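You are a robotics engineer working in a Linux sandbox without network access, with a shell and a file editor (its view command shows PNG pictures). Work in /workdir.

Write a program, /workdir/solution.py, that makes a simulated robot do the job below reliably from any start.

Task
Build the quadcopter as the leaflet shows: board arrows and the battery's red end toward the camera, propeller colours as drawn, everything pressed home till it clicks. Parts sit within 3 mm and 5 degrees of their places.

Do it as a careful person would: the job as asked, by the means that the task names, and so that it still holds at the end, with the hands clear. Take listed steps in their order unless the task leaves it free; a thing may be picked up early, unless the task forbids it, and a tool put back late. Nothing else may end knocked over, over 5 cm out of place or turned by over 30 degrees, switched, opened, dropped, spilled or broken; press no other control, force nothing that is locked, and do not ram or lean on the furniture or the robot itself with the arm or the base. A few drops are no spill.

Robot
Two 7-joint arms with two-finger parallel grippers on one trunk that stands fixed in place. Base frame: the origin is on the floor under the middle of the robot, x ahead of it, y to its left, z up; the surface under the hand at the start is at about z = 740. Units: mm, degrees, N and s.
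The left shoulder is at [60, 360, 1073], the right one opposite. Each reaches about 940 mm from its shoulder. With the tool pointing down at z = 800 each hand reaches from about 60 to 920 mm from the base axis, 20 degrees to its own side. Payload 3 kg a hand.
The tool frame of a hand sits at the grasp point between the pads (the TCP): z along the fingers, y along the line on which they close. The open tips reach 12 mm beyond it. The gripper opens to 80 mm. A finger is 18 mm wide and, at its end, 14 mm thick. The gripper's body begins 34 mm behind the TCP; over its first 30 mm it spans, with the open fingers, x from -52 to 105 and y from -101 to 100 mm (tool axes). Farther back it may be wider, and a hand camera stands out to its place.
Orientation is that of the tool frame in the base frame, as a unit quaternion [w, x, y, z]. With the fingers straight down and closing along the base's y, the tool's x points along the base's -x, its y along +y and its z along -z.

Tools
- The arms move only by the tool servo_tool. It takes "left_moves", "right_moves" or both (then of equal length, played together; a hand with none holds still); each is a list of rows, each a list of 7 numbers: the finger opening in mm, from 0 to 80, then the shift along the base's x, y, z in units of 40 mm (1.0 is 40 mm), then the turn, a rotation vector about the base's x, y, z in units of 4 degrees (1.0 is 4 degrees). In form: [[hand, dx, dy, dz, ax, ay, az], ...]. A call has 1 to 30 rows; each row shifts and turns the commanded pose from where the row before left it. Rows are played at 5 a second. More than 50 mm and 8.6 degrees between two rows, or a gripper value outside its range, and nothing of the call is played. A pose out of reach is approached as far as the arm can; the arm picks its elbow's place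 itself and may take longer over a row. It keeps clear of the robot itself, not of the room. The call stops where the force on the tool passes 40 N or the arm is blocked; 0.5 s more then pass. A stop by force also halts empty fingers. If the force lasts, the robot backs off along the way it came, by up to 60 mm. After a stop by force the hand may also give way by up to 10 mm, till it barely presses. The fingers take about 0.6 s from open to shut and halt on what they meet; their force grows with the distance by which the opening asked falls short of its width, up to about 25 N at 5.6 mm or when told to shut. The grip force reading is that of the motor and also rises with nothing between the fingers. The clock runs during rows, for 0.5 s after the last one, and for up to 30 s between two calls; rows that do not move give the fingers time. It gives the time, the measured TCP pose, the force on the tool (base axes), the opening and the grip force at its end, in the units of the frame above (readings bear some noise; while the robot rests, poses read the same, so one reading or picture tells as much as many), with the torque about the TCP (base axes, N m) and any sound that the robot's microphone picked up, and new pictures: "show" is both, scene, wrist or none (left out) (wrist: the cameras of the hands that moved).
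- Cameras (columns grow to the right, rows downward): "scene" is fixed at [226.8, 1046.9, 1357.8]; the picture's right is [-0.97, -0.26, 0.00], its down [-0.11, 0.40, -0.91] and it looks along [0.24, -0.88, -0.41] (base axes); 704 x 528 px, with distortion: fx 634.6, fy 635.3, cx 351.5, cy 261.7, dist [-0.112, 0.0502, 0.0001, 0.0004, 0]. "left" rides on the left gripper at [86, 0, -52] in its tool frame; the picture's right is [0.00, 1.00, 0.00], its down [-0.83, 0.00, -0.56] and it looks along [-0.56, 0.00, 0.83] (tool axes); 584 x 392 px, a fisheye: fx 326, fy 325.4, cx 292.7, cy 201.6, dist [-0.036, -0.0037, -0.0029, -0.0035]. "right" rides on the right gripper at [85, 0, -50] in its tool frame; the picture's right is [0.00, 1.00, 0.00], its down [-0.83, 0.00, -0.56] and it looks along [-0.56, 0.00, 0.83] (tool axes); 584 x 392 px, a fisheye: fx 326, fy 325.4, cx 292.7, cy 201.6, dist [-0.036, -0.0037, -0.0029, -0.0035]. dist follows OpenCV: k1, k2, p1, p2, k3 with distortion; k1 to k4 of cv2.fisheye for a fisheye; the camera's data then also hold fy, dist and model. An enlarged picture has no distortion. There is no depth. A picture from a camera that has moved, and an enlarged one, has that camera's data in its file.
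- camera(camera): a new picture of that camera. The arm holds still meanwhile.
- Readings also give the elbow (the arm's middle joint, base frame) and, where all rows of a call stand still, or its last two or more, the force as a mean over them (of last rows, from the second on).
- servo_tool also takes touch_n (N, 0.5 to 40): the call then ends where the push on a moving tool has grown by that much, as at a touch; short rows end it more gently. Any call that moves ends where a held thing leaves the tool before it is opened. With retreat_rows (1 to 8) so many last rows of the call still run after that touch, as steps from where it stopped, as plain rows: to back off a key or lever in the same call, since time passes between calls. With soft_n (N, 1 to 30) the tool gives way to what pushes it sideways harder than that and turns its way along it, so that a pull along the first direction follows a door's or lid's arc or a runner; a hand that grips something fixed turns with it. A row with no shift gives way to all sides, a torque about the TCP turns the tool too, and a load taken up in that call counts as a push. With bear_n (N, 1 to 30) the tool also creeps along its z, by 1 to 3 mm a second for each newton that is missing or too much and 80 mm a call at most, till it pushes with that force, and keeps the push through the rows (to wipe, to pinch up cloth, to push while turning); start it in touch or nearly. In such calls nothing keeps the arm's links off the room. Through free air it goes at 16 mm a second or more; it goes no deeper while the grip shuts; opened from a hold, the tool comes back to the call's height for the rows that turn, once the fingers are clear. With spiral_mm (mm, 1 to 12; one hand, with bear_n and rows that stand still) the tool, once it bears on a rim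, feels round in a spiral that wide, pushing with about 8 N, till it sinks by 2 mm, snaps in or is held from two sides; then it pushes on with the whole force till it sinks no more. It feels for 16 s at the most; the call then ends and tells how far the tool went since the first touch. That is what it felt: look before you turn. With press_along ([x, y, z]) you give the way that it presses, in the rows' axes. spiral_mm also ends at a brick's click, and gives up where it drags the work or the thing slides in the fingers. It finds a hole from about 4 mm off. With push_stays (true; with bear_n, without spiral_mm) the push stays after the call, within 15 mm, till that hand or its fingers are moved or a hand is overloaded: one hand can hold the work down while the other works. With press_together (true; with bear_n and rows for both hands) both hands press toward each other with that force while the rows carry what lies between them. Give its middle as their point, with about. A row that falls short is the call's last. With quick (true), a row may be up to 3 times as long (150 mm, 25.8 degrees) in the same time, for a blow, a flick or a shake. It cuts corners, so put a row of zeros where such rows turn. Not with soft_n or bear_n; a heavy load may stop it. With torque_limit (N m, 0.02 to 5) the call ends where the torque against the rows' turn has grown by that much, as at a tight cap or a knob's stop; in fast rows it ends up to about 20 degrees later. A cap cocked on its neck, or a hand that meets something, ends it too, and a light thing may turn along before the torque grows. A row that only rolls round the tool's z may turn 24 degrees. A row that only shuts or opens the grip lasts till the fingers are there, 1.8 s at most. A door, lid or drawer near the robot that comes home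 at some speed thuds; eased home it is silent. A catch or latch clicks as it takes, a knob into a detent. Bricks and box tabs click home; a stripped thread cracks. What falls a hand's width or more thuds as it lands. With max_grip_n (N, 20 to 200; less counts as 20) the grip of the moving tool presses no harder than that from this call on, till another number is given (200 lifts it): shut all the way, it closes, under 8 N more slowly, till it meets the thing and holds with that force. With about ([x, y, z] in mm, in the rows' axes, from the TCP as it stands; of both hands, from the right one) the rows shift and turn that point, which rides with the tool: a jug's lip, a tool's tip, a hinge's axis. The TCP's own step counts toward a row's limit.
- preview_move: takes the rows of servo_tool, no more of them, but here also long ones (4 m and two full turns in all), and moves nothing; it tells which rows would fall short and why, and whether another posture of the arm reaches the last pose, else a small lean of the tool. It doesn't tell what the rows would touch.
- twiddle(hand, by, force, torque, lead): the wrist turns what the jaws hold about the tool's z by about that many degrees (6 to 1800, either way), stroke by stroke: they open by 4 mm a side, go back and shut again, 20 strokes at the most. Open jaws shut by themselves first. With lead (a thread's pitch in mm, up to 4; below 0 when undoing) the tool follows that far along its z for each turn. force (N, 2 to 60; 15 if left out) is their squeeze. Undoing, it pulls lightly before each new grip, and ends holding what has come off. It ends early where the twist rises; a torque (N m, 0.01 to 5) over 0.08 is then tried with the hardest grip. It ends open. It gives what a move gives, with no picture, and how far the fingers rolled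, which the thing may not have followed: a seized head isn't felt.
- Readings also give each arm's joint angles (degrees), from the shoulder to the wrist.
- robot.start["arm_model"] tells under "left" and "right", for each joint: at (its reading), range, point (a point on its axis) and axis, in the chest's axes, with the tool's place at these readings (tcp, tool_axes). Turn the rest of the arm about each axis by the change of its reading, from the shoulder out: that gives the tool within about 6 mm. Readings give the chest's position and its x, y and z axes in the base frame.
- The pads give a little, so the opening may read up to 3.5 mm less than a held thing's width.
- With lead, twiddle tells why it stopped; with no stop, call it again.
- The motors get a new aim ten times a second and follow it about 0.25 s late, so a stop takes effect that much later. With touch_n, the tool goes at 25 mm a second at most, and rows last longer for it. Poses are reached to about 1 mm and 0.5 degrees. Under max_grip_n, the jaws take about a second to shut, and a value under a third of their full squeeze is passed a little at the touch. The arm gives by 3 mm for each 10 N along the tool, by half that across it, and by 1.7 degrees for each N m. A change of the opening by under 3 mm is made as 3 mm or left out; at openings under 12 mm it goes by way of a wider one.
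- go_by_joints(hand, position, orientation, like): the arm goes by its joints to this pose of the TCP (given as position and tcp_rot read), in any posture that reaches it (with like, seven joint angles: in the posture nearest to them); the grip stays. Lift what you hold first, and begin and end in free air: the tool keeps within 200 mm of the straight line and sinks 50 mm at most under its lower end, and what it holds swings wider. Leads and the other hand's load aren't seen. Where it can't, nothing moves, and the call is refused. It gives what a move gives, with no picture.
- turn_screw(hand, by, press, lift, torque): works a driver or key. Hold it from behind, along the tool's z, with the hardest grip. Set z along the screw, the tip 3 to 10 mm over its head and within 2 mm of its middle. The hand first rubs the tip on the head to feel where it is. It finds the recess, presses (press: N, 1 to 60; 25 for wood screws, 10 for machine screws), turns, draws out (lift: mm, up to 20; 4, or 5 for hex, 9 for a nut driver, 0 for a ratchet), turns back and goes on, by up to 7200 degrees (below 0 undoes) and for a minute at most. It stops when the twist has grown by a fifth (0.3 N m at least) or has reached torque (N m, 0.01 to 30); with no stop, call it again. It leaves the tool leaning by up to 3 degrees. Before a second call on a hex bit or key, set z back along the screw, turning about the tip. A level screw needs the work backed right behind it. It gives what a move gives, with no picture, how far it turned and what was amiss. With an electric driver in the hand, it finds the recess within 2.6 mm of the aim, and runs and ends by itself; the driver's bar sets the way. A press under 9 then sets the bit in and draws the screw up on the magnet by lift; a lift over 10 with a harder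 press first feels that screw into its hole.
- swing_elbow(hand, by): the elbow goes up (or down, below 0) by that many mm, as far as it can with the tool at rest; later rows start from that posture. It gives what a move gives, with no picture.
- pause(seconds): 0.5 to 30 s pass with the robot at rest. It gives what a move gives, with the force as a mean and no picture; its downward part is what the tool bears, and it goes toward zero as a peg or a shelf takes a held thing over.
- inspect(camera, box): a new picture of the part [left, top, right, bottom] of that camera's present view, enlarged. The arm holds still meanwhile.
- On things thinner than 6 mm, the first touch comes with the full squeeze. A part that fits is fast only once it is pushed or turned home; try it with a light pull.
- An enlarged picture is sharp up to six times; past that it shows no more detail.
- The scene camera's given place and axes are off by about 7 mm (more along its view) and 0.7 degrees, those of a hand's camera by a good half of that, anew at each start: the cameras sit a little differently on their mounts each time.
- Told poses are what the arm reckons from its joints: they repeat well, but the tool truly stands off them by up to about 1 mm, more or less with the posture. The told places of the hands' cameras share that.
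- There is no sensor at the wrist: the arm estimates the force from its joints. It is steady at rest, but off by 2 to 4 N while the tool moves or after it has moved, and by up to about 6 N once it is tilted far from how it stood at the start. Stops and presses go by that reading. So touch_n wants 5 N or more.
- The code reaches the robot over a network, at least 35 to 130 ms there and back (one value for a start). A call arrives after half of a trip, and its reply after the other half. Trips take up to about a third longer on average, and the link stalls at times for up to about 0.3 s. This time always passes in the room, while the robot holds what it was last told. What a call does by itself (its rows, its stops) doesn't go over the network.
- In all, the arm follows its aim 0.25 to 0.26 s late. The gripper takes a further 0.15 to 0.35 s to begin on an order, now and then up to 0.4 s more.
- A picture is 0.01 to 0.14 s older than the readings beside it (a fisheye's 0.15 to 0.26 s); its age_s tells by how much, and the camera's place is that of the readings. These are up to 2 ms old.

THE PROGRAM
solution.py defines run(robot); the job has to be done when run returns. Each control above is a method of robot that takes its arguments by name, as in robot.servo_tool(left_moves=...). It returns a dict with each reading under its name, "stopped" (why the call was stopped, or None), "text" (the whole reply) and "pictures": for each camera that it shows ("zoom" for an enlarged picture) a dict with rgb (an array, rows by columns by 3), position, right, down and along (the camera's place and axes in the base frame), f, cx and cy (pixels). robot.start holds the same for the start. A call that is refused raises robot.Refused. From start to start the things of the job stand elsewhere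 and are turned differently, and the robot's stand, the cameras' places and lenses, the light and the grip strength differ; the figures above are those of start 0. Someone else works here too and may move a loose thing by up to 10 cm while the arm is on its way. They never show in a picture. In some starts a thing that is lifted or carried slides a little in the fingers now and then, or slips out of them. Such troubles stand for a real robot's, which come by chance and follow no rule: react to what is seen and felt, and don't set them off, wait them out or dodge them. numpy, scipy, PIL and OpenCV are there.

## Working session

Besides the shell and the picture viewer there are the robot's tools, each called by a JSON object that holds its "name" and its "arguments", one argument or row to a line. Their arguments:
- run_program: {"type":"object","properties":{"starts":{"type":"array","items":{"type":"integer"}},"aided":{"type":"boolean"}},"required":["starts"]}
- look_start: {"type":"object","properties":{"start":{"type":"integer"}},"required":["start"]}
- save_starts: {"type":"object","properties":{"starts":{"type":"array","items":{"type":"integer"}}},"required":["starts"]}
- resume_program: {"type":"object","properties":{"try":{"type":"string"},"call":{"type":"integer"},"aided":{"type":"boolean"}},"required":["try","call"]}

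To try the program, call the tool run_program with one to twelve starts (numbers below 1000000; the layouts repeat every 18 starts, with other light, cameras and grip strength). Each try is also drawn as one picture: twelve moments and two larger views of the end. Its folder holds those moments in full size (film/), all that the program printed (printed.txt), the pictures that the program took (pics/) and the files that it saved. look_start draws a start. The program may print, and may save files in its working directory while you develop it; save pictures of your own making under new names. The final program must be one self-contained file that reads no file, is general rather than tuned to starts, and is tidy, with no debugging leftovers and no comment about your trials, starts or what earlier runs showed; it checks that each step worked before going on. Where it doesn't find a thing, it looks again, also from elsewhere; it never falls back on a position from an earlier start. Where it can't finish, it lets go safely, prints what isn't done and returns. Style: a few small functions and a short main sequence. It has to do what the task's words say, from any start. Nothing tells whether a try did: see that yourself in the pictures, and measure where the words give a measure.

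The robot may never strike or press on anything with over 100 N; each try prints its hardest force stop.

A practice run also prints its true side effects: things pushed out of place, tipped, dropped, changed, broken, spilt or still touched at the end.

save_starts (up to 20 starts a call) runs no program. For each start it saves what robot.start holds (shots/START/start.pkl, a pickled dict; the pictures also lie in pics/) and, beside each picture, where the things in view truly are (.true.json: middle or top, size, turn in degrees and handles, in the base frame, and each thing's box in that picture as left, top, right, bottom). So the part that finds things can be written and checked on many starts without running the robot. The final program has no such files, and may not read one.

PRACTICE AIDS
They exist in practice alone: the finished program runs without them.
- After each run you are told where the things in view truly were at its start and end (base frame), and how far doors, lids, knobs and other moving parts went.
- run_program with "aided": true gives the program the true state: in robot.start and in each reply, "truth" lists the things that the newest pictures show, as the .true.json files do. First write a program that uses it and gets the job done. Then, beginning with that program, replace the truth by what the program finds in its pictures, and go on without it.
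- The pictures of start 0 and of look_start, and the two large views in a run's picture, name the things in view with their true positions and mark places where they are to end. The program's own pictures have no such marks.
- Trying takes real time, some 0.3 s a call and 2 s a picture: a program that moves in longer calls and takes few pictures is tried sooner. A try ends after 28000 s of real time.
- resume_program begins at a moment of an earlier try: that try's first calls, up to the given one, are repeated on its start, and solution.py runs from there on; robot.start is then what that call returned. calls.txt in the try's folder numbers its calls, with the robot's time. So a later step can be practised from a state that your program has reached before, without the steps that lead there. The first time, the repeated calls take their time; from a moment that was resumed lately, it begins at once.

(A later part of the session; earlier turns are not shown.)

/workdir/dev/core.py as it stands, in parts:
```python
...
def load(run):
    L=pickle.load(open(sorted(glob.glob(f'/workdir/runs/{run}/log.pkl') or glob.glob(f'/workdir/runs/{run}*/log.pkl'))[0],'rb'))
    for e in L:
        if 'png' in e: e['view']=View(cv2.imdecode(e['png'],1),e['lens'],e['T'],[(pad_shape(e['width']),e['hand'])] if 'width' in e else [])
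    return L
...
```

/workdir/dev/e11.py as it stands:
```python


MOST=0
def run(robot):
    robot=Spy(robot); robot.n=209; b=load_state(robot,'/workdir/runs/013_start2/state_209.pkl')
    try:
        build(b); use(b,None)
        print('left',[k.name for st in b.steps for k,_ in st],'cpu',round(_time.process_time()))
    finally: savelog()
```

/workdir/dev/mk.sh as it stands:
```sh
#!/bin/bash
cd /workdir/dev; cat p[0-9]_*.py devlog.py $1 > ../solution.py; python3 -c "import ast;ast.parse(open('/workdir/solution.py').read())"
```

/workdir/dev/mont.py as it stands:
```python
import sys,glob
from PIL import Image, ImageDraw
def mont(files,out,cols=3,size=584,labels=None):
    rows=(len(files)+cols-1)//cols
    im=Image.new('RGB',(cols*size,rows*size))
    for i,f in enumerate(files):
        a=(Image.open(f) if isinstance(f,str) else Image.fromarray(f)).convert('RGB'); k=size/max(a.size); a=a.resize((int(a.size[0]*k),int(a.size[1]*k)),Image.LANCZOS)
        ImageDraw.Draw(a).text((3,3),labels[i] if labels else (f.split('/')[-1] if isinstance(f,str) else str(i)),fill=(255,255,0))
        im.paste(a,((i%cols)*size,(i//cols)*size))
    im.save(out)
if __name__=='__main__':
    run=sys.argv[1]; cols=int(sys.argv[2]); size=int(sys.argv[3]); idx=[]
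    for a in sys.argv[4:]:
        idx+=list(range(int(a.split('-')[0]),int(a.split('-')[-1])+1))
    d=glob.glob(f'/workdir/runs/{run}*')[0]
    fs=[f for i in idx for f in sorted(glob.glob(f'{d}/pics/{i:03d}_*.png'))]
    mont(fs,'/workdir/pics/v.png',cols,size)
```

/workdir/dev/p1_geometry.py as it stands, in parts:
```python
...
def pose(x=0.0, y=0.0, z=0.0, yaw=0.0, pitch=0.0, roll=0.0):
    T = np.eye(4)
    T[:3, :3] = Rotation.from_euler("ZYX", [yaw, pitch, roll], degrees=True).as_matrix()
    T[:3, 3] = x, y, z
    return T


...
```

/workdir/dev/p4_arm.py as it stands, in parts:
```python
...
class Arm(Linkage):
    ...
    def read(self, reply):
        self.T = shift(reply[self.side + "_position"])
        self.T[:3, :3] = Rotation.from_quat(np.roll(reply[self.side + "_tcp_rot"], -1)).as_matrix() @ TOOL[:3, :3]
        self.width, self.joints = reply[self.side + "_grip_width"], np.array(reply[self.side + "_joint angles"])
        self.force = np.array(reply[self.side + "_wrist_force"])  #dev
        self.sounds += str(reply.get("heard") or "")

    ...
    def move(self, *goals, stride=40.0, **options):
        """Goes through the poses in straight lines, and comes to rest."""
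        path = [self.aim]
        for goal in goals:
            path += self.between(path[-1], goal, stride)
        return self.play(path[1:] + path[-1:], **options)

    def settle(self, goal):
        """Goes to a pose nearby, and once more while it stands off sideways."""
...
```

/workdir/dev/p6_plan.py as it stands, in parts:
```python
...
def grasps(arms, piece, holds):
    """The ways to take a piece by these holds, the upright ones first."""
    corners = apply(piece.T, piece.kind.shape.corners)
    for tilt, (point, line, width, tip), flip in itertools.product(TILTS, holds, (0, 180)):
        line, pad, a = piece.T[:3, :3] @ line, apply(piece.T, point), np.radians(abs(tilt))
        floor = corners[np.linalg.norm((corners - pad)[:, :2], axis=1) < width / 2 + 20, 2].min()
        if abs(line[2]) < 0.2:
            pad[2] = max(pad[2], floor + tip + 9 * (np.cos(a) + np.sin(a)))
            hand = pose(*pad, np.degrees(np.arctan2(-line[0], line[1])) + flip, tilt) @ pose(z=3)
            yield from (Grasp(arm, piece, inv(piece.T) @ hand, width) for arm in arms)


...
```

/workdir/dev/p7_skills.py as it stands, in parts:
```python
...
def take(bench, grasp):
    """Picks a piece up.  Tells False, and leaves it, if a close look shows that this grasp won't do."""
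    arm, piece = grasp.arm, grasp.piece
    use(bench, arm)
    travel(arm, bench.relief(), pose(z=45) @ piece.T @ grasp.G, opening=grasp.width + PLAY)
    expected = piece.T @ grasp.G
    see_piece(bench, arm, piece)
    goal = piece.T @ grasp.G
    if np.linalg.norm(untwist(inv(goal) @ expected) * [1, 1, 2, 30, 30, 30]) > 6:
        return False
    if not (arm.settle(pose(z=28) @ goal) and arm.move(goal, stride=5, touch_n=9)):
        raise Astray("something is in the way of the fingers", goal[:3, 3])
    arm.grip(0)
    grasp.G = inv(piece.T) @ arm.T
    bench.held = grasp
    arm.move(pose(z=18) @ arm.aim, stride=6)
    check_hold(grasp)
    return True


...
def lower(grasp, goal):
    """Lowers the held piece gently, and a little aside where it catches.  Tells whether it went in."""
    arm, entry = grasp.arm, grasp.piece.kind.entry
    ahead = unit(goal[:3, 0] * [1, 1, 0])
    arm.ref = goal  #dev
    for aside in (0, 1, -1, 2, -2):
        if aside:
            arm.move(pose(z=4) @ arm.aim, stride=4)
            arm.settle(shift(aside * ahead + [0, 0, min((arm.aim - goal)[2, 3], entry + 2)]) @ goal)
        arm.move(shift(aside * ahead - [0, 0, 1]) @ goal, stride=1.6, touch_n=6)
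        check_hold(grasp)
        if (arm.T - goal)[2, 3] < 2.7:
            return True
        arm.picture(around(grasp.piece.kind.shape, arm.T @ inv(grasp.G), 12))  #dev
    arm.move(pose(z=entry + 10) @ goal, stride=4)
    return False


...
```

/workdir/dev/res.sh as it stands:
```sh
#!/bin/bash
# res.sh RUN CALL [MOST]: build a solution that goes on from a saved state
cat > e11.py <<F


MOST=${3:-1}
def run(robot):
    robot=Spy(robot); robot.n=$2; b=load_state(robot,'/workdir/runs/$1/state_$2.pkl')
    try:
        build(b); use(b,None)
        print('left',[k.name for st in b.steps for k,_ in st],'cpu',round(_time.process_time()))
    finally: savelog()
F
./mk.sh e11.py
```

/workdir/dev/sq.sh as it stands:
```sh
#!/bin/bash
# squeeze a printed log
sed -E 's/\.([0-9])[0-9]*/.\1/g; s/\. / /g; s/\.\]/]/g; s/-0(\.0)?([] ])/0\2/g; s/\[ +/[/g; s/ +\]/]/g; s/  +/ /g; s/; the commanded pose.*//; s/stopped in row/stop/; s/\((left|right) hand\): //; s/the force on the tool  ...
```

View /workdir/runs/014_start2/film.png

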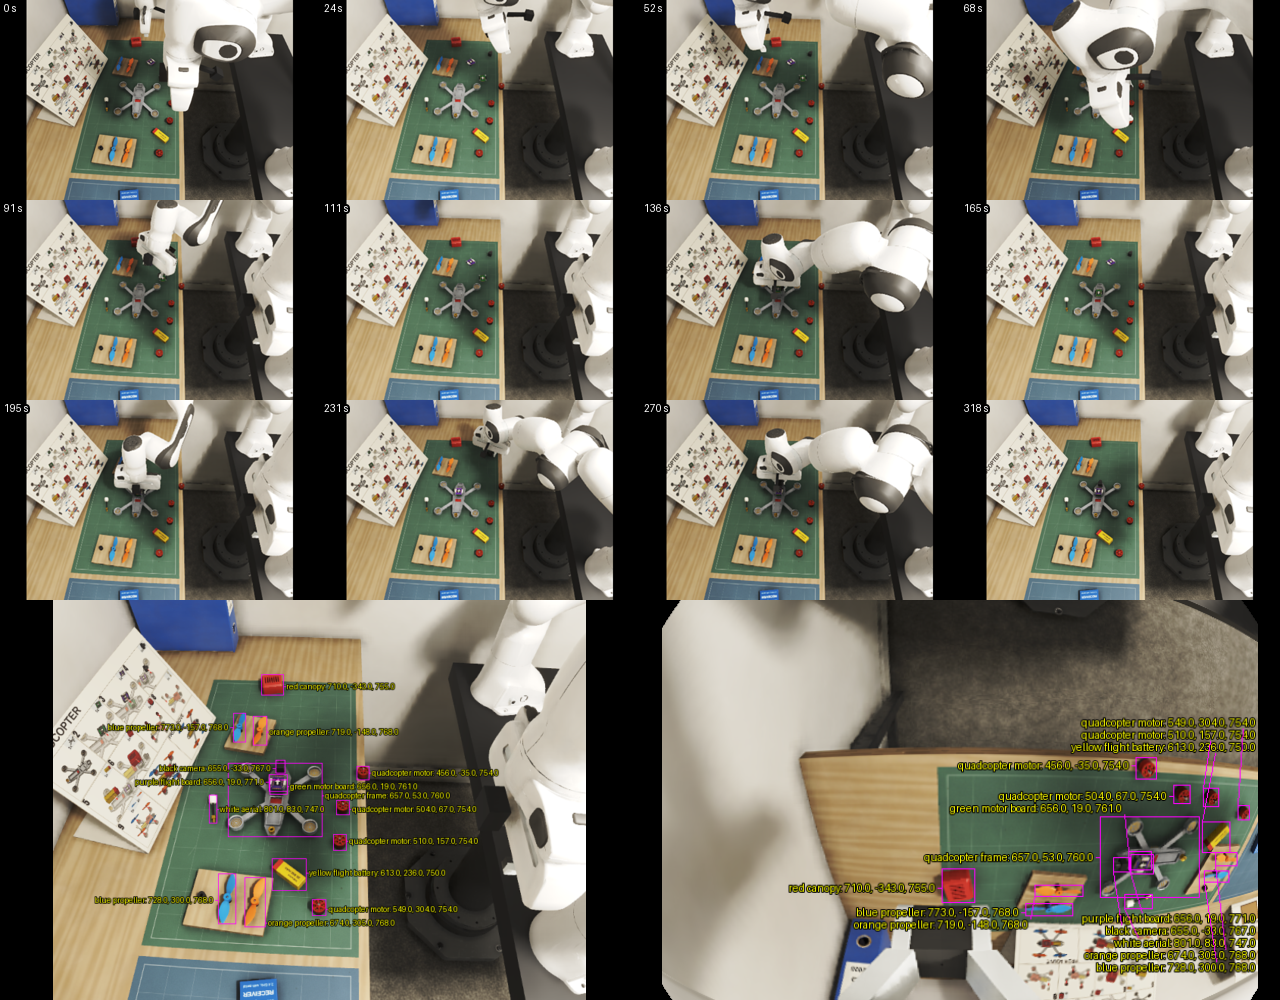

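```bash
cd /workdir/dev; python3 - <<'E'
s=open('p7_skills.py').read()
s=s.replace('''    if not (arm.settle(pose(z=28) @ goal) and arm.move(goal, stride=5, touch_n=9)):
''','''    arm.ref = goal  #dev
    if not (arm.settle(pose(z=28) @ goal) and arm.move(goal, stride=5, touch_n=9)):
''').replace('''    arm.move(pose(z=18) @ arm.aim, stride=6)
''','''    arm.move(pose(z=18) @ arm.aim, stride=6)
    arm.ref = None  #dev
''')
open('p7_skills.py','w').write(s)
E
./res.sh 013_start2 224 0
```

```text
(no output)
```

{"name": "resume_program", "arguments": {
  "try": "013_start2",
  "call": 224
}}

```text
start 2: the program ran to its end; ended at 339 s after 8 calls; force stops 0; side effects: none; picture: runs/015_start2/film.png
truly, at the start (base frame, mm): quadcopter frame middle [657.0, 54.0, 760.0], turned -91.0 degrees; green motor board middle [549.0, -87.0, 745.0], turned -84.0 degrees; purple flight board middle [615.0, -196.0, 745.0], turned 134.0 degrees; black camera middle [512.0, -261.0, 751.0], turned -114.0 degrees; yellow flight battery middle [547.0, 227.0, 750.0], turned -38.0 degrees; red canopy middle [710.0, -343.0, 755.0], turned 11.0 degrees; white aerial middle [801.0, 83.0, 747.0], turned 176.0 degrees; quadcopter motor middle [504.0, 67.0, 754.0], turned -150.0 degrees; quadcopter motor middle [510.0, 157.0, 754.0], turned 94.0 degrees; quadcopter motor middle [456.0, -35.0, 754.0], turned -58.0 degrees; quadcopter motor middle [549.0, 304.0, 754.0], turned 67.0 degrees; orange propeller middle [719.0, -148.0, 768.0], turned -96.0 degrees; orange propeller middle [674.0, 305.0, 768.0], turned -100.0 degrees; blue propeller middle [773.0, -157.0, 768.0], turned -97.0 degrees; blue propeller middle [728.0, 300.0, 768.0], turned -97.0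 degrees; short peg board middle [746.0, -153.0, 755.0], turned -100.0 degrees
truly, at the end (base frame, mm): quadcopter frame middle [657.0, 53.0, 760.0], turned -91.0 degrees; green motor board middle [656.0, 19.0, 761.0], turned -91.0 degrees; purple flight board middle [656.0, 19.0, 771.0], turned -91.0 degrees; black camera middle [655.0, -33.0, 767.0], turned -91.0 degrees; yellow flight battery middle [613.0, 236.0, 750.0], turned -36.0 degrees; red canopy middle [710.0, -343.0, 755.0], turned 11.0 degrees; white aerial middle [801.0, 83.0, 747.0], turned 176.0 degrees; quadcopter motor middle [504.0, 67.0, 754.0], turned -150.0 degrees; quadcopter motor middle [510.0, 157.0, 754.0], turned 94.0 degrees; quadcopter motor middle [456.0, -35.0, 754.0], turned -58.0 degrees; quadcopter motor middle [549.0, 304.0, 754.0], turned 67.0 degrees; orange propeller middle [719.0, -148.0, 768.0], turned -96.0 degrees; orange propeller middle [674.0, 305.0, 768.0], turned -100.0 degrees; blue propeller middle [773.0, -157.0, 768.0], turned -97.0 degrees; blue propeller middle [728.0, 300.0, 768.0], turned -97.0 degrees
Trouble: the battery is not in the fingers
left ['battery', 'canopy', 'motor', 'motor', 'motor', 'motor', 'aerial', 'orange propeller', 'blue propeller', 'orange propeller', 'blue propeller'] cpu 1
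```

```bash
cd /workdir; cat runs/015_start2/trace.txt | dev/sq.sh
```

```text
[224 318s] == battery 2 left [612.4 236.0 780.9 -35.5 0 0] [657.0 86.4 797.6 -91.1 0.2 0]
[227 328s] piece battery 0.9 [2.0 0 0.1 0.0 0 0.0]
[228 330s] l {'touch_n': 9} d [0 0 27.9] F [1 -0.4 -0.4] w 37.2
[229 332s] l {'touch_n': 9} d [-0.1 0.2 -0.4] F [0.7 0.1 0.6] w 37.2
[230 333s] l {} d [0 0.2 -0.4] F [0.6 0.5 0] w 0.0
[231 335s] l {} d [0 -0.1 18] F [1.3 0.5 -0.1] w 0.0
[231 335s] width 0.0 26
```

```bash
cd /workdir/dev; sed -i 's/    corners = apply(piece.T, piece.kind.shape.corners)$/    corners = apply(piece.T, piece.kind.shape.points)/' p6_plan.py; grep -n "corners = apply" p6_plan.py; ./res.sh 013_start2 224 2
```

```text
24:    corners = apply(piece.T, piece.kind.shape.points)
```

{"name": "resume_program", "arguments": {
  "try": "013_start2",
  "call": 224
}}

```text
start 2: the program ran to its end; ended at 862 s after 366 calls; force stops 0; side effects: none; picture: runs/016_start2/film.png
truly, at the start (base frame, mm): quadcopter frame middle [657.0, 54.0, 760.0], turned -91.0 degrees; green motor board middle [549.0, -87.0, 745.0], turned -84.0 degrees; purple flight board middle [615.0, -196.0, 745.0], turned 134.0 degrees; black camera middle [512.0, -261.0, 751.0], turned -114.0 degrees; yellow flight battery middle [547.0, 227.0, 750.0], turned -38.0 degrees; red canopy middle [710.0, -343.0, 755.0], turned 11.0 degrees; white aerial middle [801.0, 83.0, 747.0], turned 176.0 degrees; quadcopter motor middle [504.0, 67.0, 754.0], turned -150.0 degrees; quadcopter motor middle [510.0, 157.0, 754.0], turned 94.0 degrees; quadcopter motor middle [456.0, -35.0, 754.0], turned -58.0 degrees; quadcopter motor middle [549.0, 304.0, 754.0], turned 67.0 degrees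; orange propeller middle [719.0, -148.0, 768.0], turned -96.0 degrees; orange propeller middle [674.0, 305.0, 768.0], turned -100.0 degrees; blue propeller middle [773.0, -157.0, 768.0], turned -97.0 degrees; blue propeller middle [728.0, 300.0, 768.0], turned -97.0 degrees; short peg board middle [746.0, -153.0, 755.0], turned -100.0 degrees
truly, at the end (base frame, mm): quadcopter frame middle [653.0, 51.0, 760.0], turned -91.0 degrees; green motor board middle [652.0, 17.0, 761.0], turned -91.0 degrees; purple flight board middle [652.0, 17.0, 771.0], turned -91.0 degrees; black camera middle [651.0, -35.0, 767.0], turned -91.0 degrees; yellow flight battery middle [653.0, 86.0, 767.0], turned -91.0 degrees; red canopy middle [652.0, 17.0, 772.0], turned 89.0 degrees; white aerial middle [654.0, 138.0, 793.0], turned 108.0 degrees; quadcopter motor middle [733.0, -30.0, 771.0], turned -157.0 degrees; quadcopter motor middle [572.0, 123.0, 771.0], turned 81.0 degrees; quadcopter motor middle [736.0, 120.0, 771.0], turned -48.0 degrees; quadcopter motor middle [569.0, -27.0, 771.0], turned 56.0 degrees; orange propeller middle [733.0, -30.0, 781.0], turned -91.0 degrees; orange propeller middle [572.0, 123.0, 781.0], turned -91.0 degrees; blue propeller middle [569.0, -27.0, 781.0], turned -91.0 degrees; blue propeller middle [736.0, 120.0, 781.0], turned -91.0 degrees
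left [] cpu 67
```

```bash
cd /workdir; cat runs/016_start2/trace.txt | dev/sq.sh | grep -v "{} d" | cut -c1-170
```

```text
[224 318s] == battery 14 left [612.4 236.0 759.9 -35.5 0 0] [657.0 86.5 776.6 -91.1 0.2 0]
[227 328s] piece battery 0.9 [2.1 -0.2 0.0 0.0 0 0.0]
[228 330s] l {'touch_n': 9} d [0.0 -0.5 27.3] F [0.8 -0.2 -0.7] w 37.2
[230 333s] l {'touch_n': 9} d [-0.1 -0.4 -0.4] F [0.8 0.1 -1] w 37.2
[234 339s] load battery 0.8 [0.2 -0.4 -0.6 0.0 0.0 0.1]
[235 339s] frame 0.8 [0.1 0.4 -0.8 0.0 -0.1 0.0]
[239 343s] load battery 0.9 [-0.1 -0.1 0.0 -0.1 0.0 -0.2]
[240 343s] frame 0.8 [0.0 0.0 0.4 0 -0.1 0.0]
[242 346s] l {'touch_n': 6} d [0.2 0 4.7] F [1.5 0.5 0] w 25.5 ["stop 4 touch
[247 352s] l {'touch_n': 6} d [-0.3 -0.7 1.0] F [0.7 0.5 1.8] w 25.5 ["stop 7 touch
[250 355s] frame 0.7 [0.3 0.6 0 0.0 0 0.0]
[251 355s] seat battery 0.9 [0 0.0 1.6 0.3 -0.6 0]
[251 355s] press left 4 [657.9 86.0 789.1 -91.0 0 0]
[254 361s] l {'touch_n': 6} d [0.3 0.2 2.0] F [1.8 -0.8 0.3] w 9.0 ["stop 7 touch
[255 363s] l {'bear_n': 15} d [-0.1 0.6 1.0] F [1.8 -0.3 13.3] w 9.0 ['heard: snap']
[258 366s] frame 0.8 [-0.2 -0.1 0.2 0.0 0 0.0]
[259 366s] seat battery 0.9 [0.1 0.2 0.0 0.2 -0.7 -0.2]
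[259 366s] result battery clicked True (np.float64(0.2), np.float64(0.7))
[259 366s] == canopy 14 right [709.6 -343.8 759.7 10.9 0 0] [656.5 16.9 776.2 89.0 0.0 -0.2]
[262 377s] piece canopy 0.9 [0.1 0.6 -0.3 -0.2 0 -0.1]
[263 379s] r {'touch_n': 9} d [-0.1 1.0 27.5] F [-1.3 0.8 1.5] w 61.6
[266 383s] r {'touch_n': 9} d [-0.1 0.1 -0.6] F [0.8 0.8 0] w 61.6
[270 391s] load canopy 0.9 [0.2 0.4 0.0 0 0.1 0.0]
[271 391s] frame 0.7 [-0.9 -0.3 -0.5 -0.1 0.2 -0.1]
[273 393s] load canopy 0.9 [0.0 0 0.0 0.0 0 0]
[274 393s] frame 0.7 [0.0 0.2 0.2 0 0.0 0.0]
[276 399s] r {'touch_n': 6} d [0.2 0.2 1.3] F [-0.7 0.5 1.8] w 50.6 ["stop 18 touch
[279 402s] frame 0.8 [0 0 0 0.0 0 0.0]
[280 402s] seat canopy 0.9 [-0.5 0.1 1.4 0 0.2 0.0]
[280 402s] press right 3 [656.3 17.7 799.0 88.8 0 0]
[283 408s] r {'touch_n': 6} d [0.5 0.3 2.1] F [-0.1 1.1 1.7] w 10.0 ["stop 7 touch
[284 410s] r {'bear_n': 15} d [0.5 0.5 1.8] F [-0.5 0 16.3] w 10.0
[285 412s] r {'bear_n': 23} d [0.2 0.4 0.9] F [-0.4 -0.7 24.3] w 9.8 ['heard: snap']
[288 415s] frame 0.8 [0.5 -0.3 -0.2 0 0 -0.1]
[289 415s] seat canopy 0.9 [0 0.0 0.3 0 0.1 0]
[289 415s] result canopy clicked True (np.float64(0.3), np.float64(0.1))
[289 415s] == motor 0 right [509.4 156.6 759.6 100.6 0 0] [576.2 123.8 775.7 88.8 -0.1 0.1]
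[291 422s] piece motor 0.8 [0.0 -0.5 0 -15.0 0.1 0.0]
[292 423s] r {'touch_n': 9} d [-0.2 -0.1 28.2] F [0.5 1.1 0.6] w 39.0
[293 425s] r {'touch_n': 9} d [-0.1 0 0.1] F [0.6 1 0.3] w 39.0
[297 430s] load motor 0.7 [-0.7 1.9 -0.4 0.3 0.4 0.2]
[298 430s] frame 0.8 [-0.2 -0.2 0.0 0 0 0.0]
[300 433s] load motor 0.8 [0 0.0 0.0 0.1 0.0 0.1]
[301 433s] frame 0.8 [0.2 -0.1 0 0 0 0]
[305 438s] r {'touch_n': 6} d [0.1 0.8 3.9] F [0 1.5 1.2] w 26.4 ["stop 6 touch
[311 445s] r {'touch_n': 6} d [0 1.2 1] F [-0.6 0.2 1.5] w 26.4 ["stop 7 touch
[314 447s] frame 0.8 [0.4 0.0 0.1 0.4 0.0 0.0]
[315 447s] seat motor 0.5 [0 0 -2 0 0 -0.5]
[315 447s] press right 16 [575.3 122.8 788 89.2 0 0]
[318 454s] r {'touch_n': 6} d [0.7 0.4 2.1] F [-0.2 -0.3 4.2] w 8.9
[319 456s] r {'bear_n': 15} d [0.5 0.3 1.7] F [-0.2 0.1 16.5] w 8.9
[320 458s] r {'bear_n': 23} d [0.1 0.0 0.9] F [-0.1 0.1 25] w 8.9 ['heard: snap']
[323 461s] frame 0.8 [0.4 -1.3 0 0.6 0 0]
[324 461s] seat motor 0.9 [0 0.2 0.1 0.3 0.0 0.1]
[324 461s] result motor clicked True (np.float64(0.2), np.float64(0.1))
[324 461s] == motor 0 right [504.1 66.1 759.8 79.6 0 0] [736.7 -28.8 775.9 69.8 0.0 0]
[326 466s] piece motor 0.8 [0.1 1.0 0 -15.1 0 0]
[327 467s] r {'touch_n': 9} d [0 0.4 28.1] F [-0.6 0.1 0.3] w 39.2
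[328 469s] r {'touch_n': 9} d [-0.1 0.0 0.5] F [0.4 -0.2 0.3] w 39.2
[332 476s] load motor 0.8 [0.0 1.2 -0.6 -0.3 -0.7 0.3]
[333 476s] frame 0.8 [-0.5 0.8 0.1 0 0.1 0]
[335 478s] load motor 0.8 [0 0 0.0 -0.4 0 0]
[336 478s] frame 0.8 [0 -0.3 0.1 0 0.0 0.0]
[338 482s] r {'touch_n': 6} d [0.8 0 5.0] F [-0.3 1.2 -0.3] w 26.2 ["stop 6 touch
[343 487s] r {'touch_n': 6} d [-0.2 0.9 0.6] F [2.2 0.4 1.2] w 26.2 ["stop 7 touch
[346 490s] frame 0.8 [0.3 -0.3 -0.1 -0.3 0.0 0]
[347 490s] seat motor 0.5 [-0.3 0.1 -1.9 0 -0.2 0.0]
[347 490s] press right 17 [736.4 -29.2 787.9 74.5 0 0]
[350 496s] r {'touch_n': 6} d [0.7 0.2 2.2] F [-2 -0.5 4.4] w 8.4
[351 498s] r {'bear_n': 15} d [0.1 -0.1 1.1] F [0.7 0.7 15.9] w 8.2 ['heard: snap']
[354 502s] frame 0.8 [0 -0.5 0 0 0 0]
[355 502s] seat motor 0.9 [-0.1 0.3 0.2 -0.1 -0.1 0.0]
[355 502s] result motor clicked True (np.float64(0.4), np.float64(0.1))
[355 502s] == motor 1 left [455.6 -36.1 759.7 -80.1 0 0] [737.1 120.6 776.0 -70.5 0.2 0.1]
[358 513s] piece motor 0.8 [0.6 -1.1 -0.1 -15.1 0 0.1]
[359 515s] l {'touch_n': 9} d [-0.1 -0.6 28.2] F [0.9 -0.2 1.3] w 39.3
[362 519s] l {'touch_n': 9} d [0.1 0 -0.1] F [1 -1.2 0.1] w 39.3
[366 526s] load motor 0.7 [0 -0.5 -0.2 -0.1 -0.5 -0.2]
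[367 526s] frame 0.7 [1.3 0.2 0.1 0.1 -0.1 0]
[369 529s] load motor 0.8 [0.0 -0.1 0 -0.3 0.0 -0.1]
[370 529s] frame 0.8 [0 0.1 0.1 0 0 0]
[372 533s] l {'touch_n': 6} d [0.1 -0.7 0.6] F [0.9 -0.8 -0.1] w 26.6 ["stop 7 touch
[375 536s] frame 0.8 [0.2 -0.1 0 0.0 0.0 0]
[376 536s] seat motor 0.6 [0.1 0.1 -2.3 0.0 0.3 0.5]
[376 536s] press left 17 [737.4 119.3 788.2 -75.4 0 0]
[381 544s] l {'touch_n': 6} d [0.4 0.2 2.0] F [-0.1 0.5 4.3] w 9.2
[382 546s] l {'bear_n': 15} d [0.3 0.2 1.8] F [-0.1 0.1 15.7] w 9.2
[383 548s] l {'bear_n': 23} d [-0.1 0.2 0.7] F [2.8 -1 23.1] w 9.2 ['heard: snap']
[386 551s] frame 0.7 [-0.3 -1.0 -0.2 0.3 0.0 0]
[387 551s] seat motor 0.9 [0.0 -0.2 0.4 -0.1 -0.1 -0.3]
[387 551s] result motor clicked True (np.float64(0.5), np.float64(0.4))
[387 551s] == motor 9 left [548.7 303.1 761.1 -80.2 12 0] [571.6 -30.1 777.7 -90.1 12.0 -0.2]
[389 556s] piece motor 0.9 [0.6 -1.8 -0.1 -14.7 0 -0.1]
[390 558s] l {'touch_n': 9} d [-0.1 -0.8 28.6] F [1.3 -0.1 -0.1] w 38.5
[393 562s] l {'touch_n': 9} d [-0.1 -0.1 -0.3] F [2 -0.3 0.1] w 38.5
[397 569s] load motor 0.8 [-0.2 -0.5 -0.7 0.0 -0.4 -0.2]
[398 569s] frame 0.8 [-0.1 -0.7 0.1 0.0 -0.1 0.1]
[402 574s] load motor 0.8 [0 0.0 0.0 0 0.1 0]
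[403 574s] frame 0.8 [0 0.1 -0.1 0.0 0.0 0.0]
[407 580s] l {'touch_n': 6} d [0.4 -0.8 0.1] F [0.2 0.1 1.7] w 26.2
[410 583s] frame 0.7 [0 0.2 0.1 0.0 0.0 0.0]
[411 583s] seat motor 0.9 [0.6 0 0.9 0 -0.1 -0.6]
[411 583s] press left 19 [571.1 -29.3 788.1 -90.0 0 0]
[416 591s] l {'touch_n': 6} d [0.3 0 2.3] F [1 0.5 1.2] w 8.5 ["stop 6 touch
[417 593s] l {'bear_n': 15} d [0.1 -0.2 1.9] F [0.7 1.7 15.7] w 8.5
[418 595s] l {'bear_n': 23} d [-0.1 -0.1 0.8] F [1.8 1.3 23.5] w 8.4 ['heard: snap']
[421 598s] frame 0.8 [-0.1 -1.3 0.0 -0.6 0 0.0]
[422 598s] seat motor 0.9 [0.2 -0.1 0.1 0 0.0 -0.2]
[422 598s] result motor clicked True (np.float64(0.3), np.float64(0.2))
[422 598s] == relay aerial 172 left [800.1 80.9 754.3 12.2 -12 0] [564.2 -112.5 745.0 -163.9 85.7 3.7]
[424 605s] piece aerial 0.8 [0.4 1.4 0.5 -0.5 -0.7 0.5]
[425 607s] l {'touch_n': 9} d [0 0.1 28.3] F [1.2 -0.3 0.6] w 80.0
[426 609s] l {'touch_n': 9} d [-0.1 0.2 0.6] F [0.6 -0.6 2.9] w 80.0
[430 617s] load aerial 0.8 [0.1 0 0.1 0.4 -1.6 0]
[431 620s] l {'touch_n': 6} d F [-0.1 0.5 2.6] w 70.0 ["stop 10 touch
[433 623s] == aerial 115 left [502.8 -125.8 756.5 -167.7 40 0] [652.9 143.5 821.7 -90.9 -45.8 0.1]
[435 628s] piece aerial 0.7 [0.4 -0.2 -1.0 -0.2 -1.1 0.4]
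[436 630s] l {'touch_n': 9} d [0.3 -0.3 28.1] F [0.3 -1.6 -0.8] w 29.5
[437 632s] l {'touch_n': 9} d [0.5 -0.2 -0.3] F [2.2 -0.9 1.1] w 29.5
[440 640s] walk left 24 13 7 [600.1 47.9 835.9 -118.4 -15.7 0] [-15.2 43.9 44.7 109.6 -21 40.3 -81] [30.2 32.6 -3.1 109.2 26.8 41.6 -111.5]
[441 641s] swing left [-10.5 40.9 39.6 110.0 -14.4 39.0 -85.0] [-11.4 41.5 40.6 109.9 -15.5 39.3 -84.5] [0.1 -0.3 0]
[442 642s] swing left [0.5 36.2 27.9 110.3 -0.5 38.0 -94.0] [0.4 36.4 28.2 110 -1.3 38.6 -93.6] [0.4 -0.3 0.1]
[443 643s] swing left [14.3 33.2 13.6 110.0 13.3 38.9 -103.0] [15.4 33.3 12.5 109.7 14.3 39.6 -103.7] [0.5 -0.5 0.3]
[444 644s] swing left [30.2 32.6 -3.1 109.2 26.8 41.6 -111.5] [27.9 32.6 -0.7 109.2 25 41.6 -110.6] [0.2 0.5 0.1]
[446 648s] load aerial 0.7 [-0.5 0.0 -0.2 0 1.7 0.0]
[447 648s] frame 0.7 [0 0.3 0.2 0 0.2 -0.1]
[449 650s] load aerial 0.6 [-0.3 0.0 0 -0.1 0.3 0.0]
[450 650s] frame 0.7 [0.0 0.2 0 0.0 0 0.0]
[454 657s] l {'touch_n': 6} d [-0.6 -0.3 1.4] F [0.4 -0.1 2.3] w 16.7 ["stop 8 touch
[457 660s] frame 0.7 [0.4 0.2 0.0 -0.1 0.0 0]
[458 660s] seat aerial 0.9 [0.1 0 0.9 -0.9 -0.1 0.0]
[458 660s] press left 16 [654.1 135.8 840.9 -75.7 0 0]
[461 668s] l {'touch_n': 6} d [0.6 -0.4 1.1] F [1.2 0.4 3.2] w 9.5
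[462 670s] l {'bear_n': 15} d [0.1 -0.3 -0.3] F [0.5 0.8 14.4] w 9.3 ['heard: snap']
[465 672s] frame 0.8 [-0.1 0 -0.5 0.0 -0.2 0.1]
[466 672s] seat aerial 0.7 [0 0.0 0.2 -0.1 0 0]
[466 672s] result aerial clicked True (np.float64(0.2), np.float64(0.0))
[466 672s] == blue propeller 13 right [773.0 -158.6 777.5 74.0 0 0] [569.8 -28.6 789.2 80.2 0 0.0]
[469 684s] piece blue propeller 0.8 [0.2 0 0 0 -0.1 0.0]
[470 686s] r {'touch_n': 9} d [0 -0.4 28.8] F [-1 1.5 0.1] w 26.4
[471 688s] r {'touch_n': 9} d [-0.1 0.1 0.2] F [-0.4 1.2 0.7] w 26.4
[475 694s] load blue propeller 0.8 [0.9 0.3 0.2 0.1 0 1.7]
[476 694s] frame 0.7 [-0.3 -0.4 -0.2 -0.1 -0.2 0]
[478 697s] load blue propeller 0.8 [-0.1 0.0 0.0 0 0.2 -0.1]
[479 697s] frame 0.7 [-0.2 0 0.3 0.0 0.1 0.0]
[481 702s] r {'touch_n': 6} d [0.6 0.2 1.4] F [-2.2 0.7 4.3] w 13.9
[484 705s] frame 0.8 [0.4 0 0 0.1 -0.1 0]
[485 705s] seat blue propeller 0.8 [-0.2 0 1.9 0 -0.2 -0.6]
[485 705s] press right 5 [569.3 -28.3 797.2 74.2 0 0]
[488 712s] r {'touch_n': 6} d [0.2 -0.5 2.1] F [0.9 1.2 1] w 9.9 ["stop 7 touch
[489 714s] r {'bear_n': 15} d [0.2 -0.5 1.7] F [-0.7 -0.1 15.5] w 10.0
[490 716s] r {'bear_n': 23} d [-0.1 -0.3 0.7] F [-1.9 -0.2 24.7] w 10.0 ['heard: snap']
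[493 719s] frame 0.7 [-0.1 -0.2 0.0 0 0.0 0]
[494 719s] seat blue propeller 0.8 [-0.2 0.0 0.6 0 -0.2 -0.6]
[494 719s] result blue propeller clicked True (np.float64(0.7), np.float64(0.6))
[494 719s] == orange propeller 13 right [718.9 -149.2 777.5 75.1 0 0] [733.1 -30.4 789.4 80.2 0.0 0.1]
[496 724s] piece orange propeller 0.8 [0.4 0.1 0.0 -0.2 -0.1 0.0]
[497 725s] r {'touch_n': 9} d [0.0 -0.2 28.2] F [-0.3 1.7 -0.9] w 25.9
[498 727s] r {'touch_n': 9} d [0.3 -0.3 0.1] F [-0.5 0.5 1.1] w 25.9
[502 733s] load orange propeller 0.7 [0.7 -0.5 0.0 0.2 -0.2 0]
[503 733s] frame 0.7 [-0.3 0.3 0.2 0.1 0.0 0]
[505 735s] load orange propeller 0.7 [-0.1 0.0 0.0 0.0 0.0 0]
[506 735s] frame 0.7 [0 0.0 0.0 0 0.0 0.0]
[508 740s] r {'touch_n': 6} d [0.4 -0.1 1.7] F [-1.5 0.1 1.8] w 13.9 ["stop 9 touch
[511 743s] frame 0.7 [0.3 0.3 0 -0.1 0 0]
[512 743s] seat orange propeller 0.8 [-0.4 0.2 2.3 0.2 -0.2 -0.2]
[512 743s] press right 6 [733.8 -30.4 797.1 74.1 0 0]
[515 750s] r {'touch_n': 6} d [0.1 0.3 2.2] F [-2 -1.1 4.7] w 9.8
[516 752s] r {'bear_n': 15} d [0.2 0.3 1.8] F [-2.1 -1.2 16.5] w 9.8
[517 754s] r {'bear_n': 23} d [-0.1 0.3 0.9] F [-1.3 0.1 24.1] w 9.8 ['heard: snap']
[520 757s] frame 0.7 [0.4 -0.3 -0.1 -0.2 -0.1 0]
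[521 757s] seat orange propeller 0.8 [-0.3 0.5 1.1 0.1 -0.2 -0.5]
[521 757s] result orange propeller clicked True (np.float64(1.2), np.float64(0.5))
[521 757s] == blue propeller 22 left [728.4 297.7 779.0 -87.3 12 0] [735.9 118.3 790.6 -82.0 11.8 -0.2]
[524 768s] piece blue propeller 0.8 [0.1 -0.3 0 -0.2 0.0 0.0]
[525 770s] l {'touch_n': 9} d [0 0.3 28.0] F [2.1 0 -1.1] w 26.4
[526 772s] l {'touch_n': 9} d [0.1 0.5 0] F [1.1 -0.1 0.9] w 26.4
[530 778s] load blue propeller 0.6 [0 0.2 0.0 0 -0.2 0.1]
[531 778s] frame 0.7 [0.9 0.0 -0.1 0.0 0.1 0.1]
[535 783s] load blue propeller 0.6 [0 0.0 0.0 0 0.0 -0.1]
[536 783s] frame 0.7 [0.1 0.2 0.0 0 0.0 0.0]
[540 790s] l {'touch_n': 6} d [0.3 0.1 7.8] F [0.2 -1.7 0.2] w 13.9 ["stop 5 touch
[544 794s] l {'touch_n': 6} d [0 -0.2 7.5] F [1 -0.8 0.5] w 13.9 ["stop 5 touch
[550 801s] l {'touch_n': 6} d [-0.4 0.8 1.5] F [0.9 0.6 4.5] w 13.9
[553 804s] frame 0.7 [-0.6 0.1 0.5 0 0.0 0]
[554 804s] seat blue propeller 0.8 [0.4 0.1 2.1 -0.2 0 0.1]
[554 804s] press left 8 [736.2 118.4 797.4 -76.0 0 0]
[557 811s] l {'touch_n': 6} d [0.2 -0.4 1.7] F [-0.9 1.3 2.5] w 9.9
[558 813s] l {'bear_n': 15} d [-0.3 -0.5 0.7] F [1 0.4 14] w 9.9 ['heard: snap']
[561 816s] frame 0.7 [0.1 -0.1 -0.3 0 0 0]
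[562 816s] seat blue propeller 0.8 [0.2 0.2 1.1 -0.1 0.1 -0.2]
[562 816s] result blue propeller clicked True (np.float64(1.2), np.float64(0.2))
[562 816s] == orange propeller 23 left [673.3 302.0 779.0 -108.4 12 0] [572.1 120.7 791.2 -100.1 11.9 0]
[564 821s] piece orange propeller 0.8 [0.6 -0.4 0.0 0 0.1 0]
[565 823s] l {'touch_n': 9} d [0 0.2 27.9] F [1.9 -0.7 -0.1] w 25.9
[566 825s] l {'touch_n': 9} d [-0.2 0.2 -0.4] F [1.8 -0.7 0.2] w 25.9
[570 831s] load orange propeller 0.7 [0.2 0.7 -0.2 0.1 0.0 -0.2]
[571 831s] frame 0.6 [-0.4 -0.2 0.1 0.1 0.0 0.3]
[573 834s] load orange propeller 0.7 [0.0 0 0.0 0.0 0 0.0]
[574 834s] frame 0.6 [0.0 0.1 0.0 0 0 0.0]
[576 839s] l {'touch_n': 6} d [0 -0.1 1.5] F [0.4 0 1.1] w 13.9 ["stop 9 touch
[579 842s] frame 0.7 [-0.1 0.1 0.0 0.1 0 0]
[580 842s] seat orange propeller 0.8 [0.0 -0.6 2.3 0 0.1 0.2]
[580 842s] press left 9 [571.8 121.5 797.0 -90.9 0 0]
[583 849s] l {'touch_n': 6} d [0.6 0.2 2.2] F [2 -0.6 -0.8] w 9.8 ["stop 7 touch
[584 851s] l {'bear_n': 15} d [0.5 0.2 1.7] F [0.9 -0.1 14.8] w 9.8
[585 853s] l {'bear_n': 23} d [0.2 0.4 0.8] F [0.2 -0.2 23.2] w 9.8 ['heard: snap']
[588 856s] frame 0.6 [0.2 -0.3 0 0 0 0.0]
[589 856s] seat orange propeller 0.8 [0.2 -0.4 1.2 0.0 0.1 0]
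[589 856s] result orange propeller clicked True (np.float64(1.3), np.float64(0.1))
```

View /workdir/runs/016_start2/film.png

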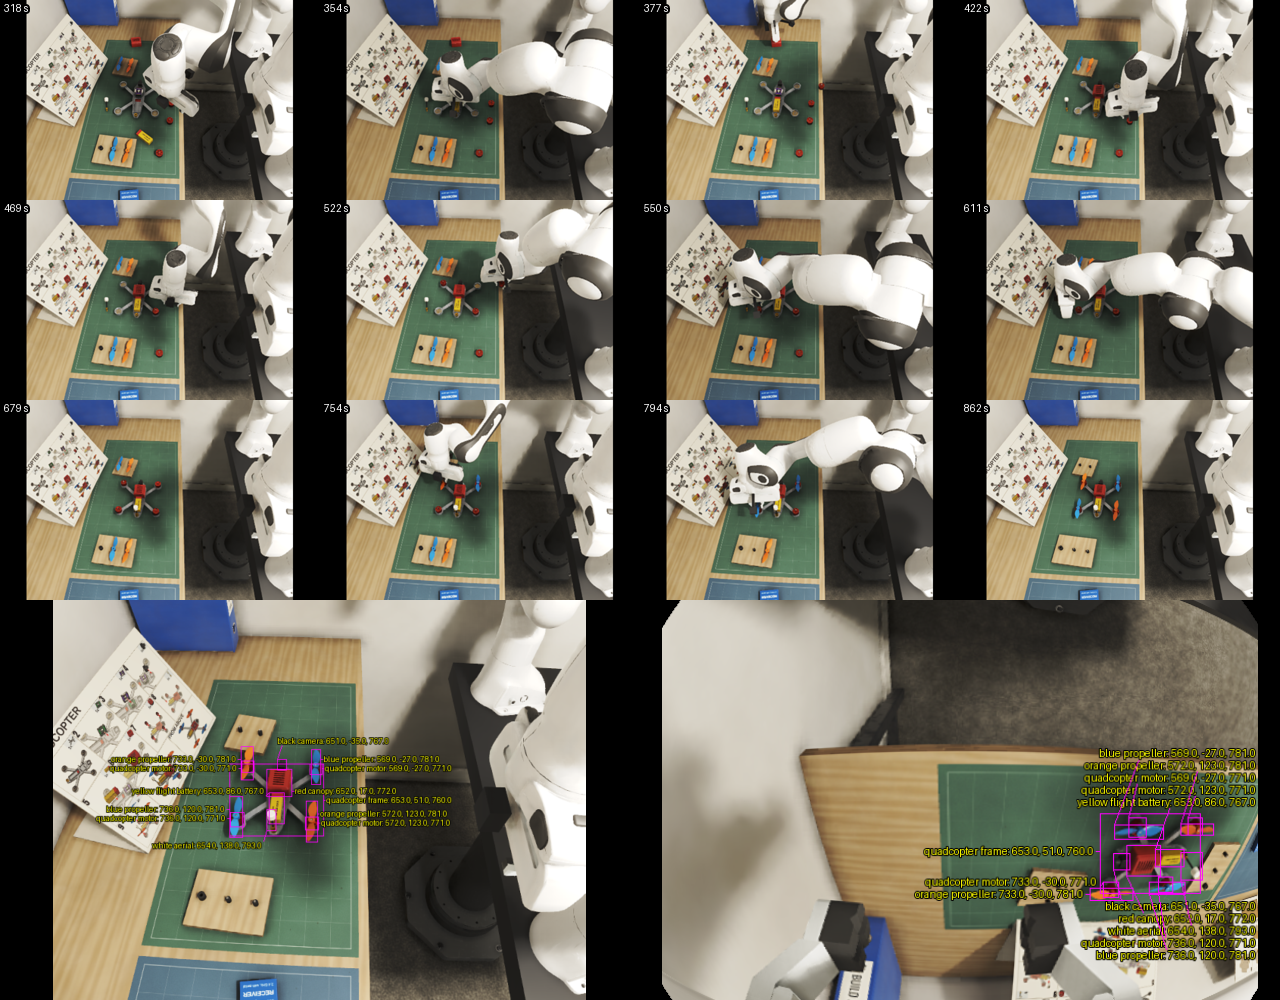

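```bash
cd /workdir/dev; cp -r /workdir/dev /workdir/dev_bak_016 2>/dev/null; cat core.py | head -60; python3 - <<'E'
import json
for s in range(18):
    for c in ['scene','left','right']:
        for t in json.load(open(f'/workdir/shots/{s}/pics/000_{c}.true.json'))['things']:
            if 'leaf' in t['name']: print(s,c,t['centre'],t['yaw'],t.get('box'))
E
```

```text
import glob,pickle,os,sys
for f in sorted(glob.glob('/workdir/dev/p[0-9]_*.py'))+['/workdir/dev/devlog.py']: exec(compile(open(f).read(),f,'exec'))
def load(run):
    L=pickle.load(open(sorted(glob.glob(f'/workdir/runs/{run}/log.pkl') or glob.glob(f'/workdir/runs/{run}*/log.pkl'))[0],'rb'))
    for e in L:
        if 'png' in e: e['view']=View(cv2.imdecode(e['png'],1),e['lens'],e['T'],[(pad_shape(e['width']),e['hand'])] if 'width' in e else [])
    return L
def draw(view,items,k=1,crop=None):
    im=cv2.resize(view.rgb,None,fx=k,fy=k,interpolation=cv2.INTER_CUBIC)
    for shape,T in items:
        _,px,_,_=view.edges(shape,T)
        for p in (px+0.5)*k-0.5: cv2.circle(im,(int(round(p[0]*8)),int(round(p[1]*8))),int(5*k),(255,0,255),-1,cv2.LINE_AA,3)
    return im
from mont import mont
BYNAME={k.name:k for k in KINDS+[FRAME]}
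class Fake:
    def __init__(s,n): s.start=pickle.load(open(f'/workdir/shots/{n}/start.pkl','rb'))
```

```bash
cd /workdir/dev; cat mont.py; python3 - <<'E'
from core import *
ims=[];lab=[]
for s in range(18):
    ims.append(cv2.imread(f'/workdir/shots/{s}/pics/000_scene.png')[...,::-1].copy()); lab.append(str(s))
mont(ims,'/workdir/pics/v.png',6,300,lab)
E
```

```text
import sys,glob
from PIL import Image, ImageDraw
def mont(files,out,cols=3,size=584,labels=None):
    rows=(len(files)+cols-1)//cols
    im=Image.new('RGB',(cols*size,rows*size))
    for i,f in enumerate(files):
        a=(Image.open(f) if isinstance(f,str) else Image.fromarray(f)).convert('RGB'); k=size/max(a.size); a=a.resize((int(a.size[0]*k),int(a.size[1]*k)),Image.LANCZOS)
        ImageDraw.Draw(a).text((3,3),labels[i] if labels else (f.split('/')[-1] if isinstance(f,str) else str(i)),fill=(255,255,0))
        im.paste(a,((i%cols)*size,(i//cols)*size))
    im.save(out)
if __name__=='__main__':
    run=sys.argv[1]; cols=int(sys.argv[2]); size=int(sys.argv[3]); idx=[]
    for a in sys.argv[4:]:
        idx+=list(range(int(a.split('-')[0]),int(a.split('-')[-1])+1))
    d=glob.glob(f'/workdir/runs/{run}*')[0]
    fs=[f for i in idx for f in sorted(glob.glob(f'{d}/pics/{i:03d}_*.png'))]
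    mont(fs,'/workdir/pics/v.png',cols,size)
```

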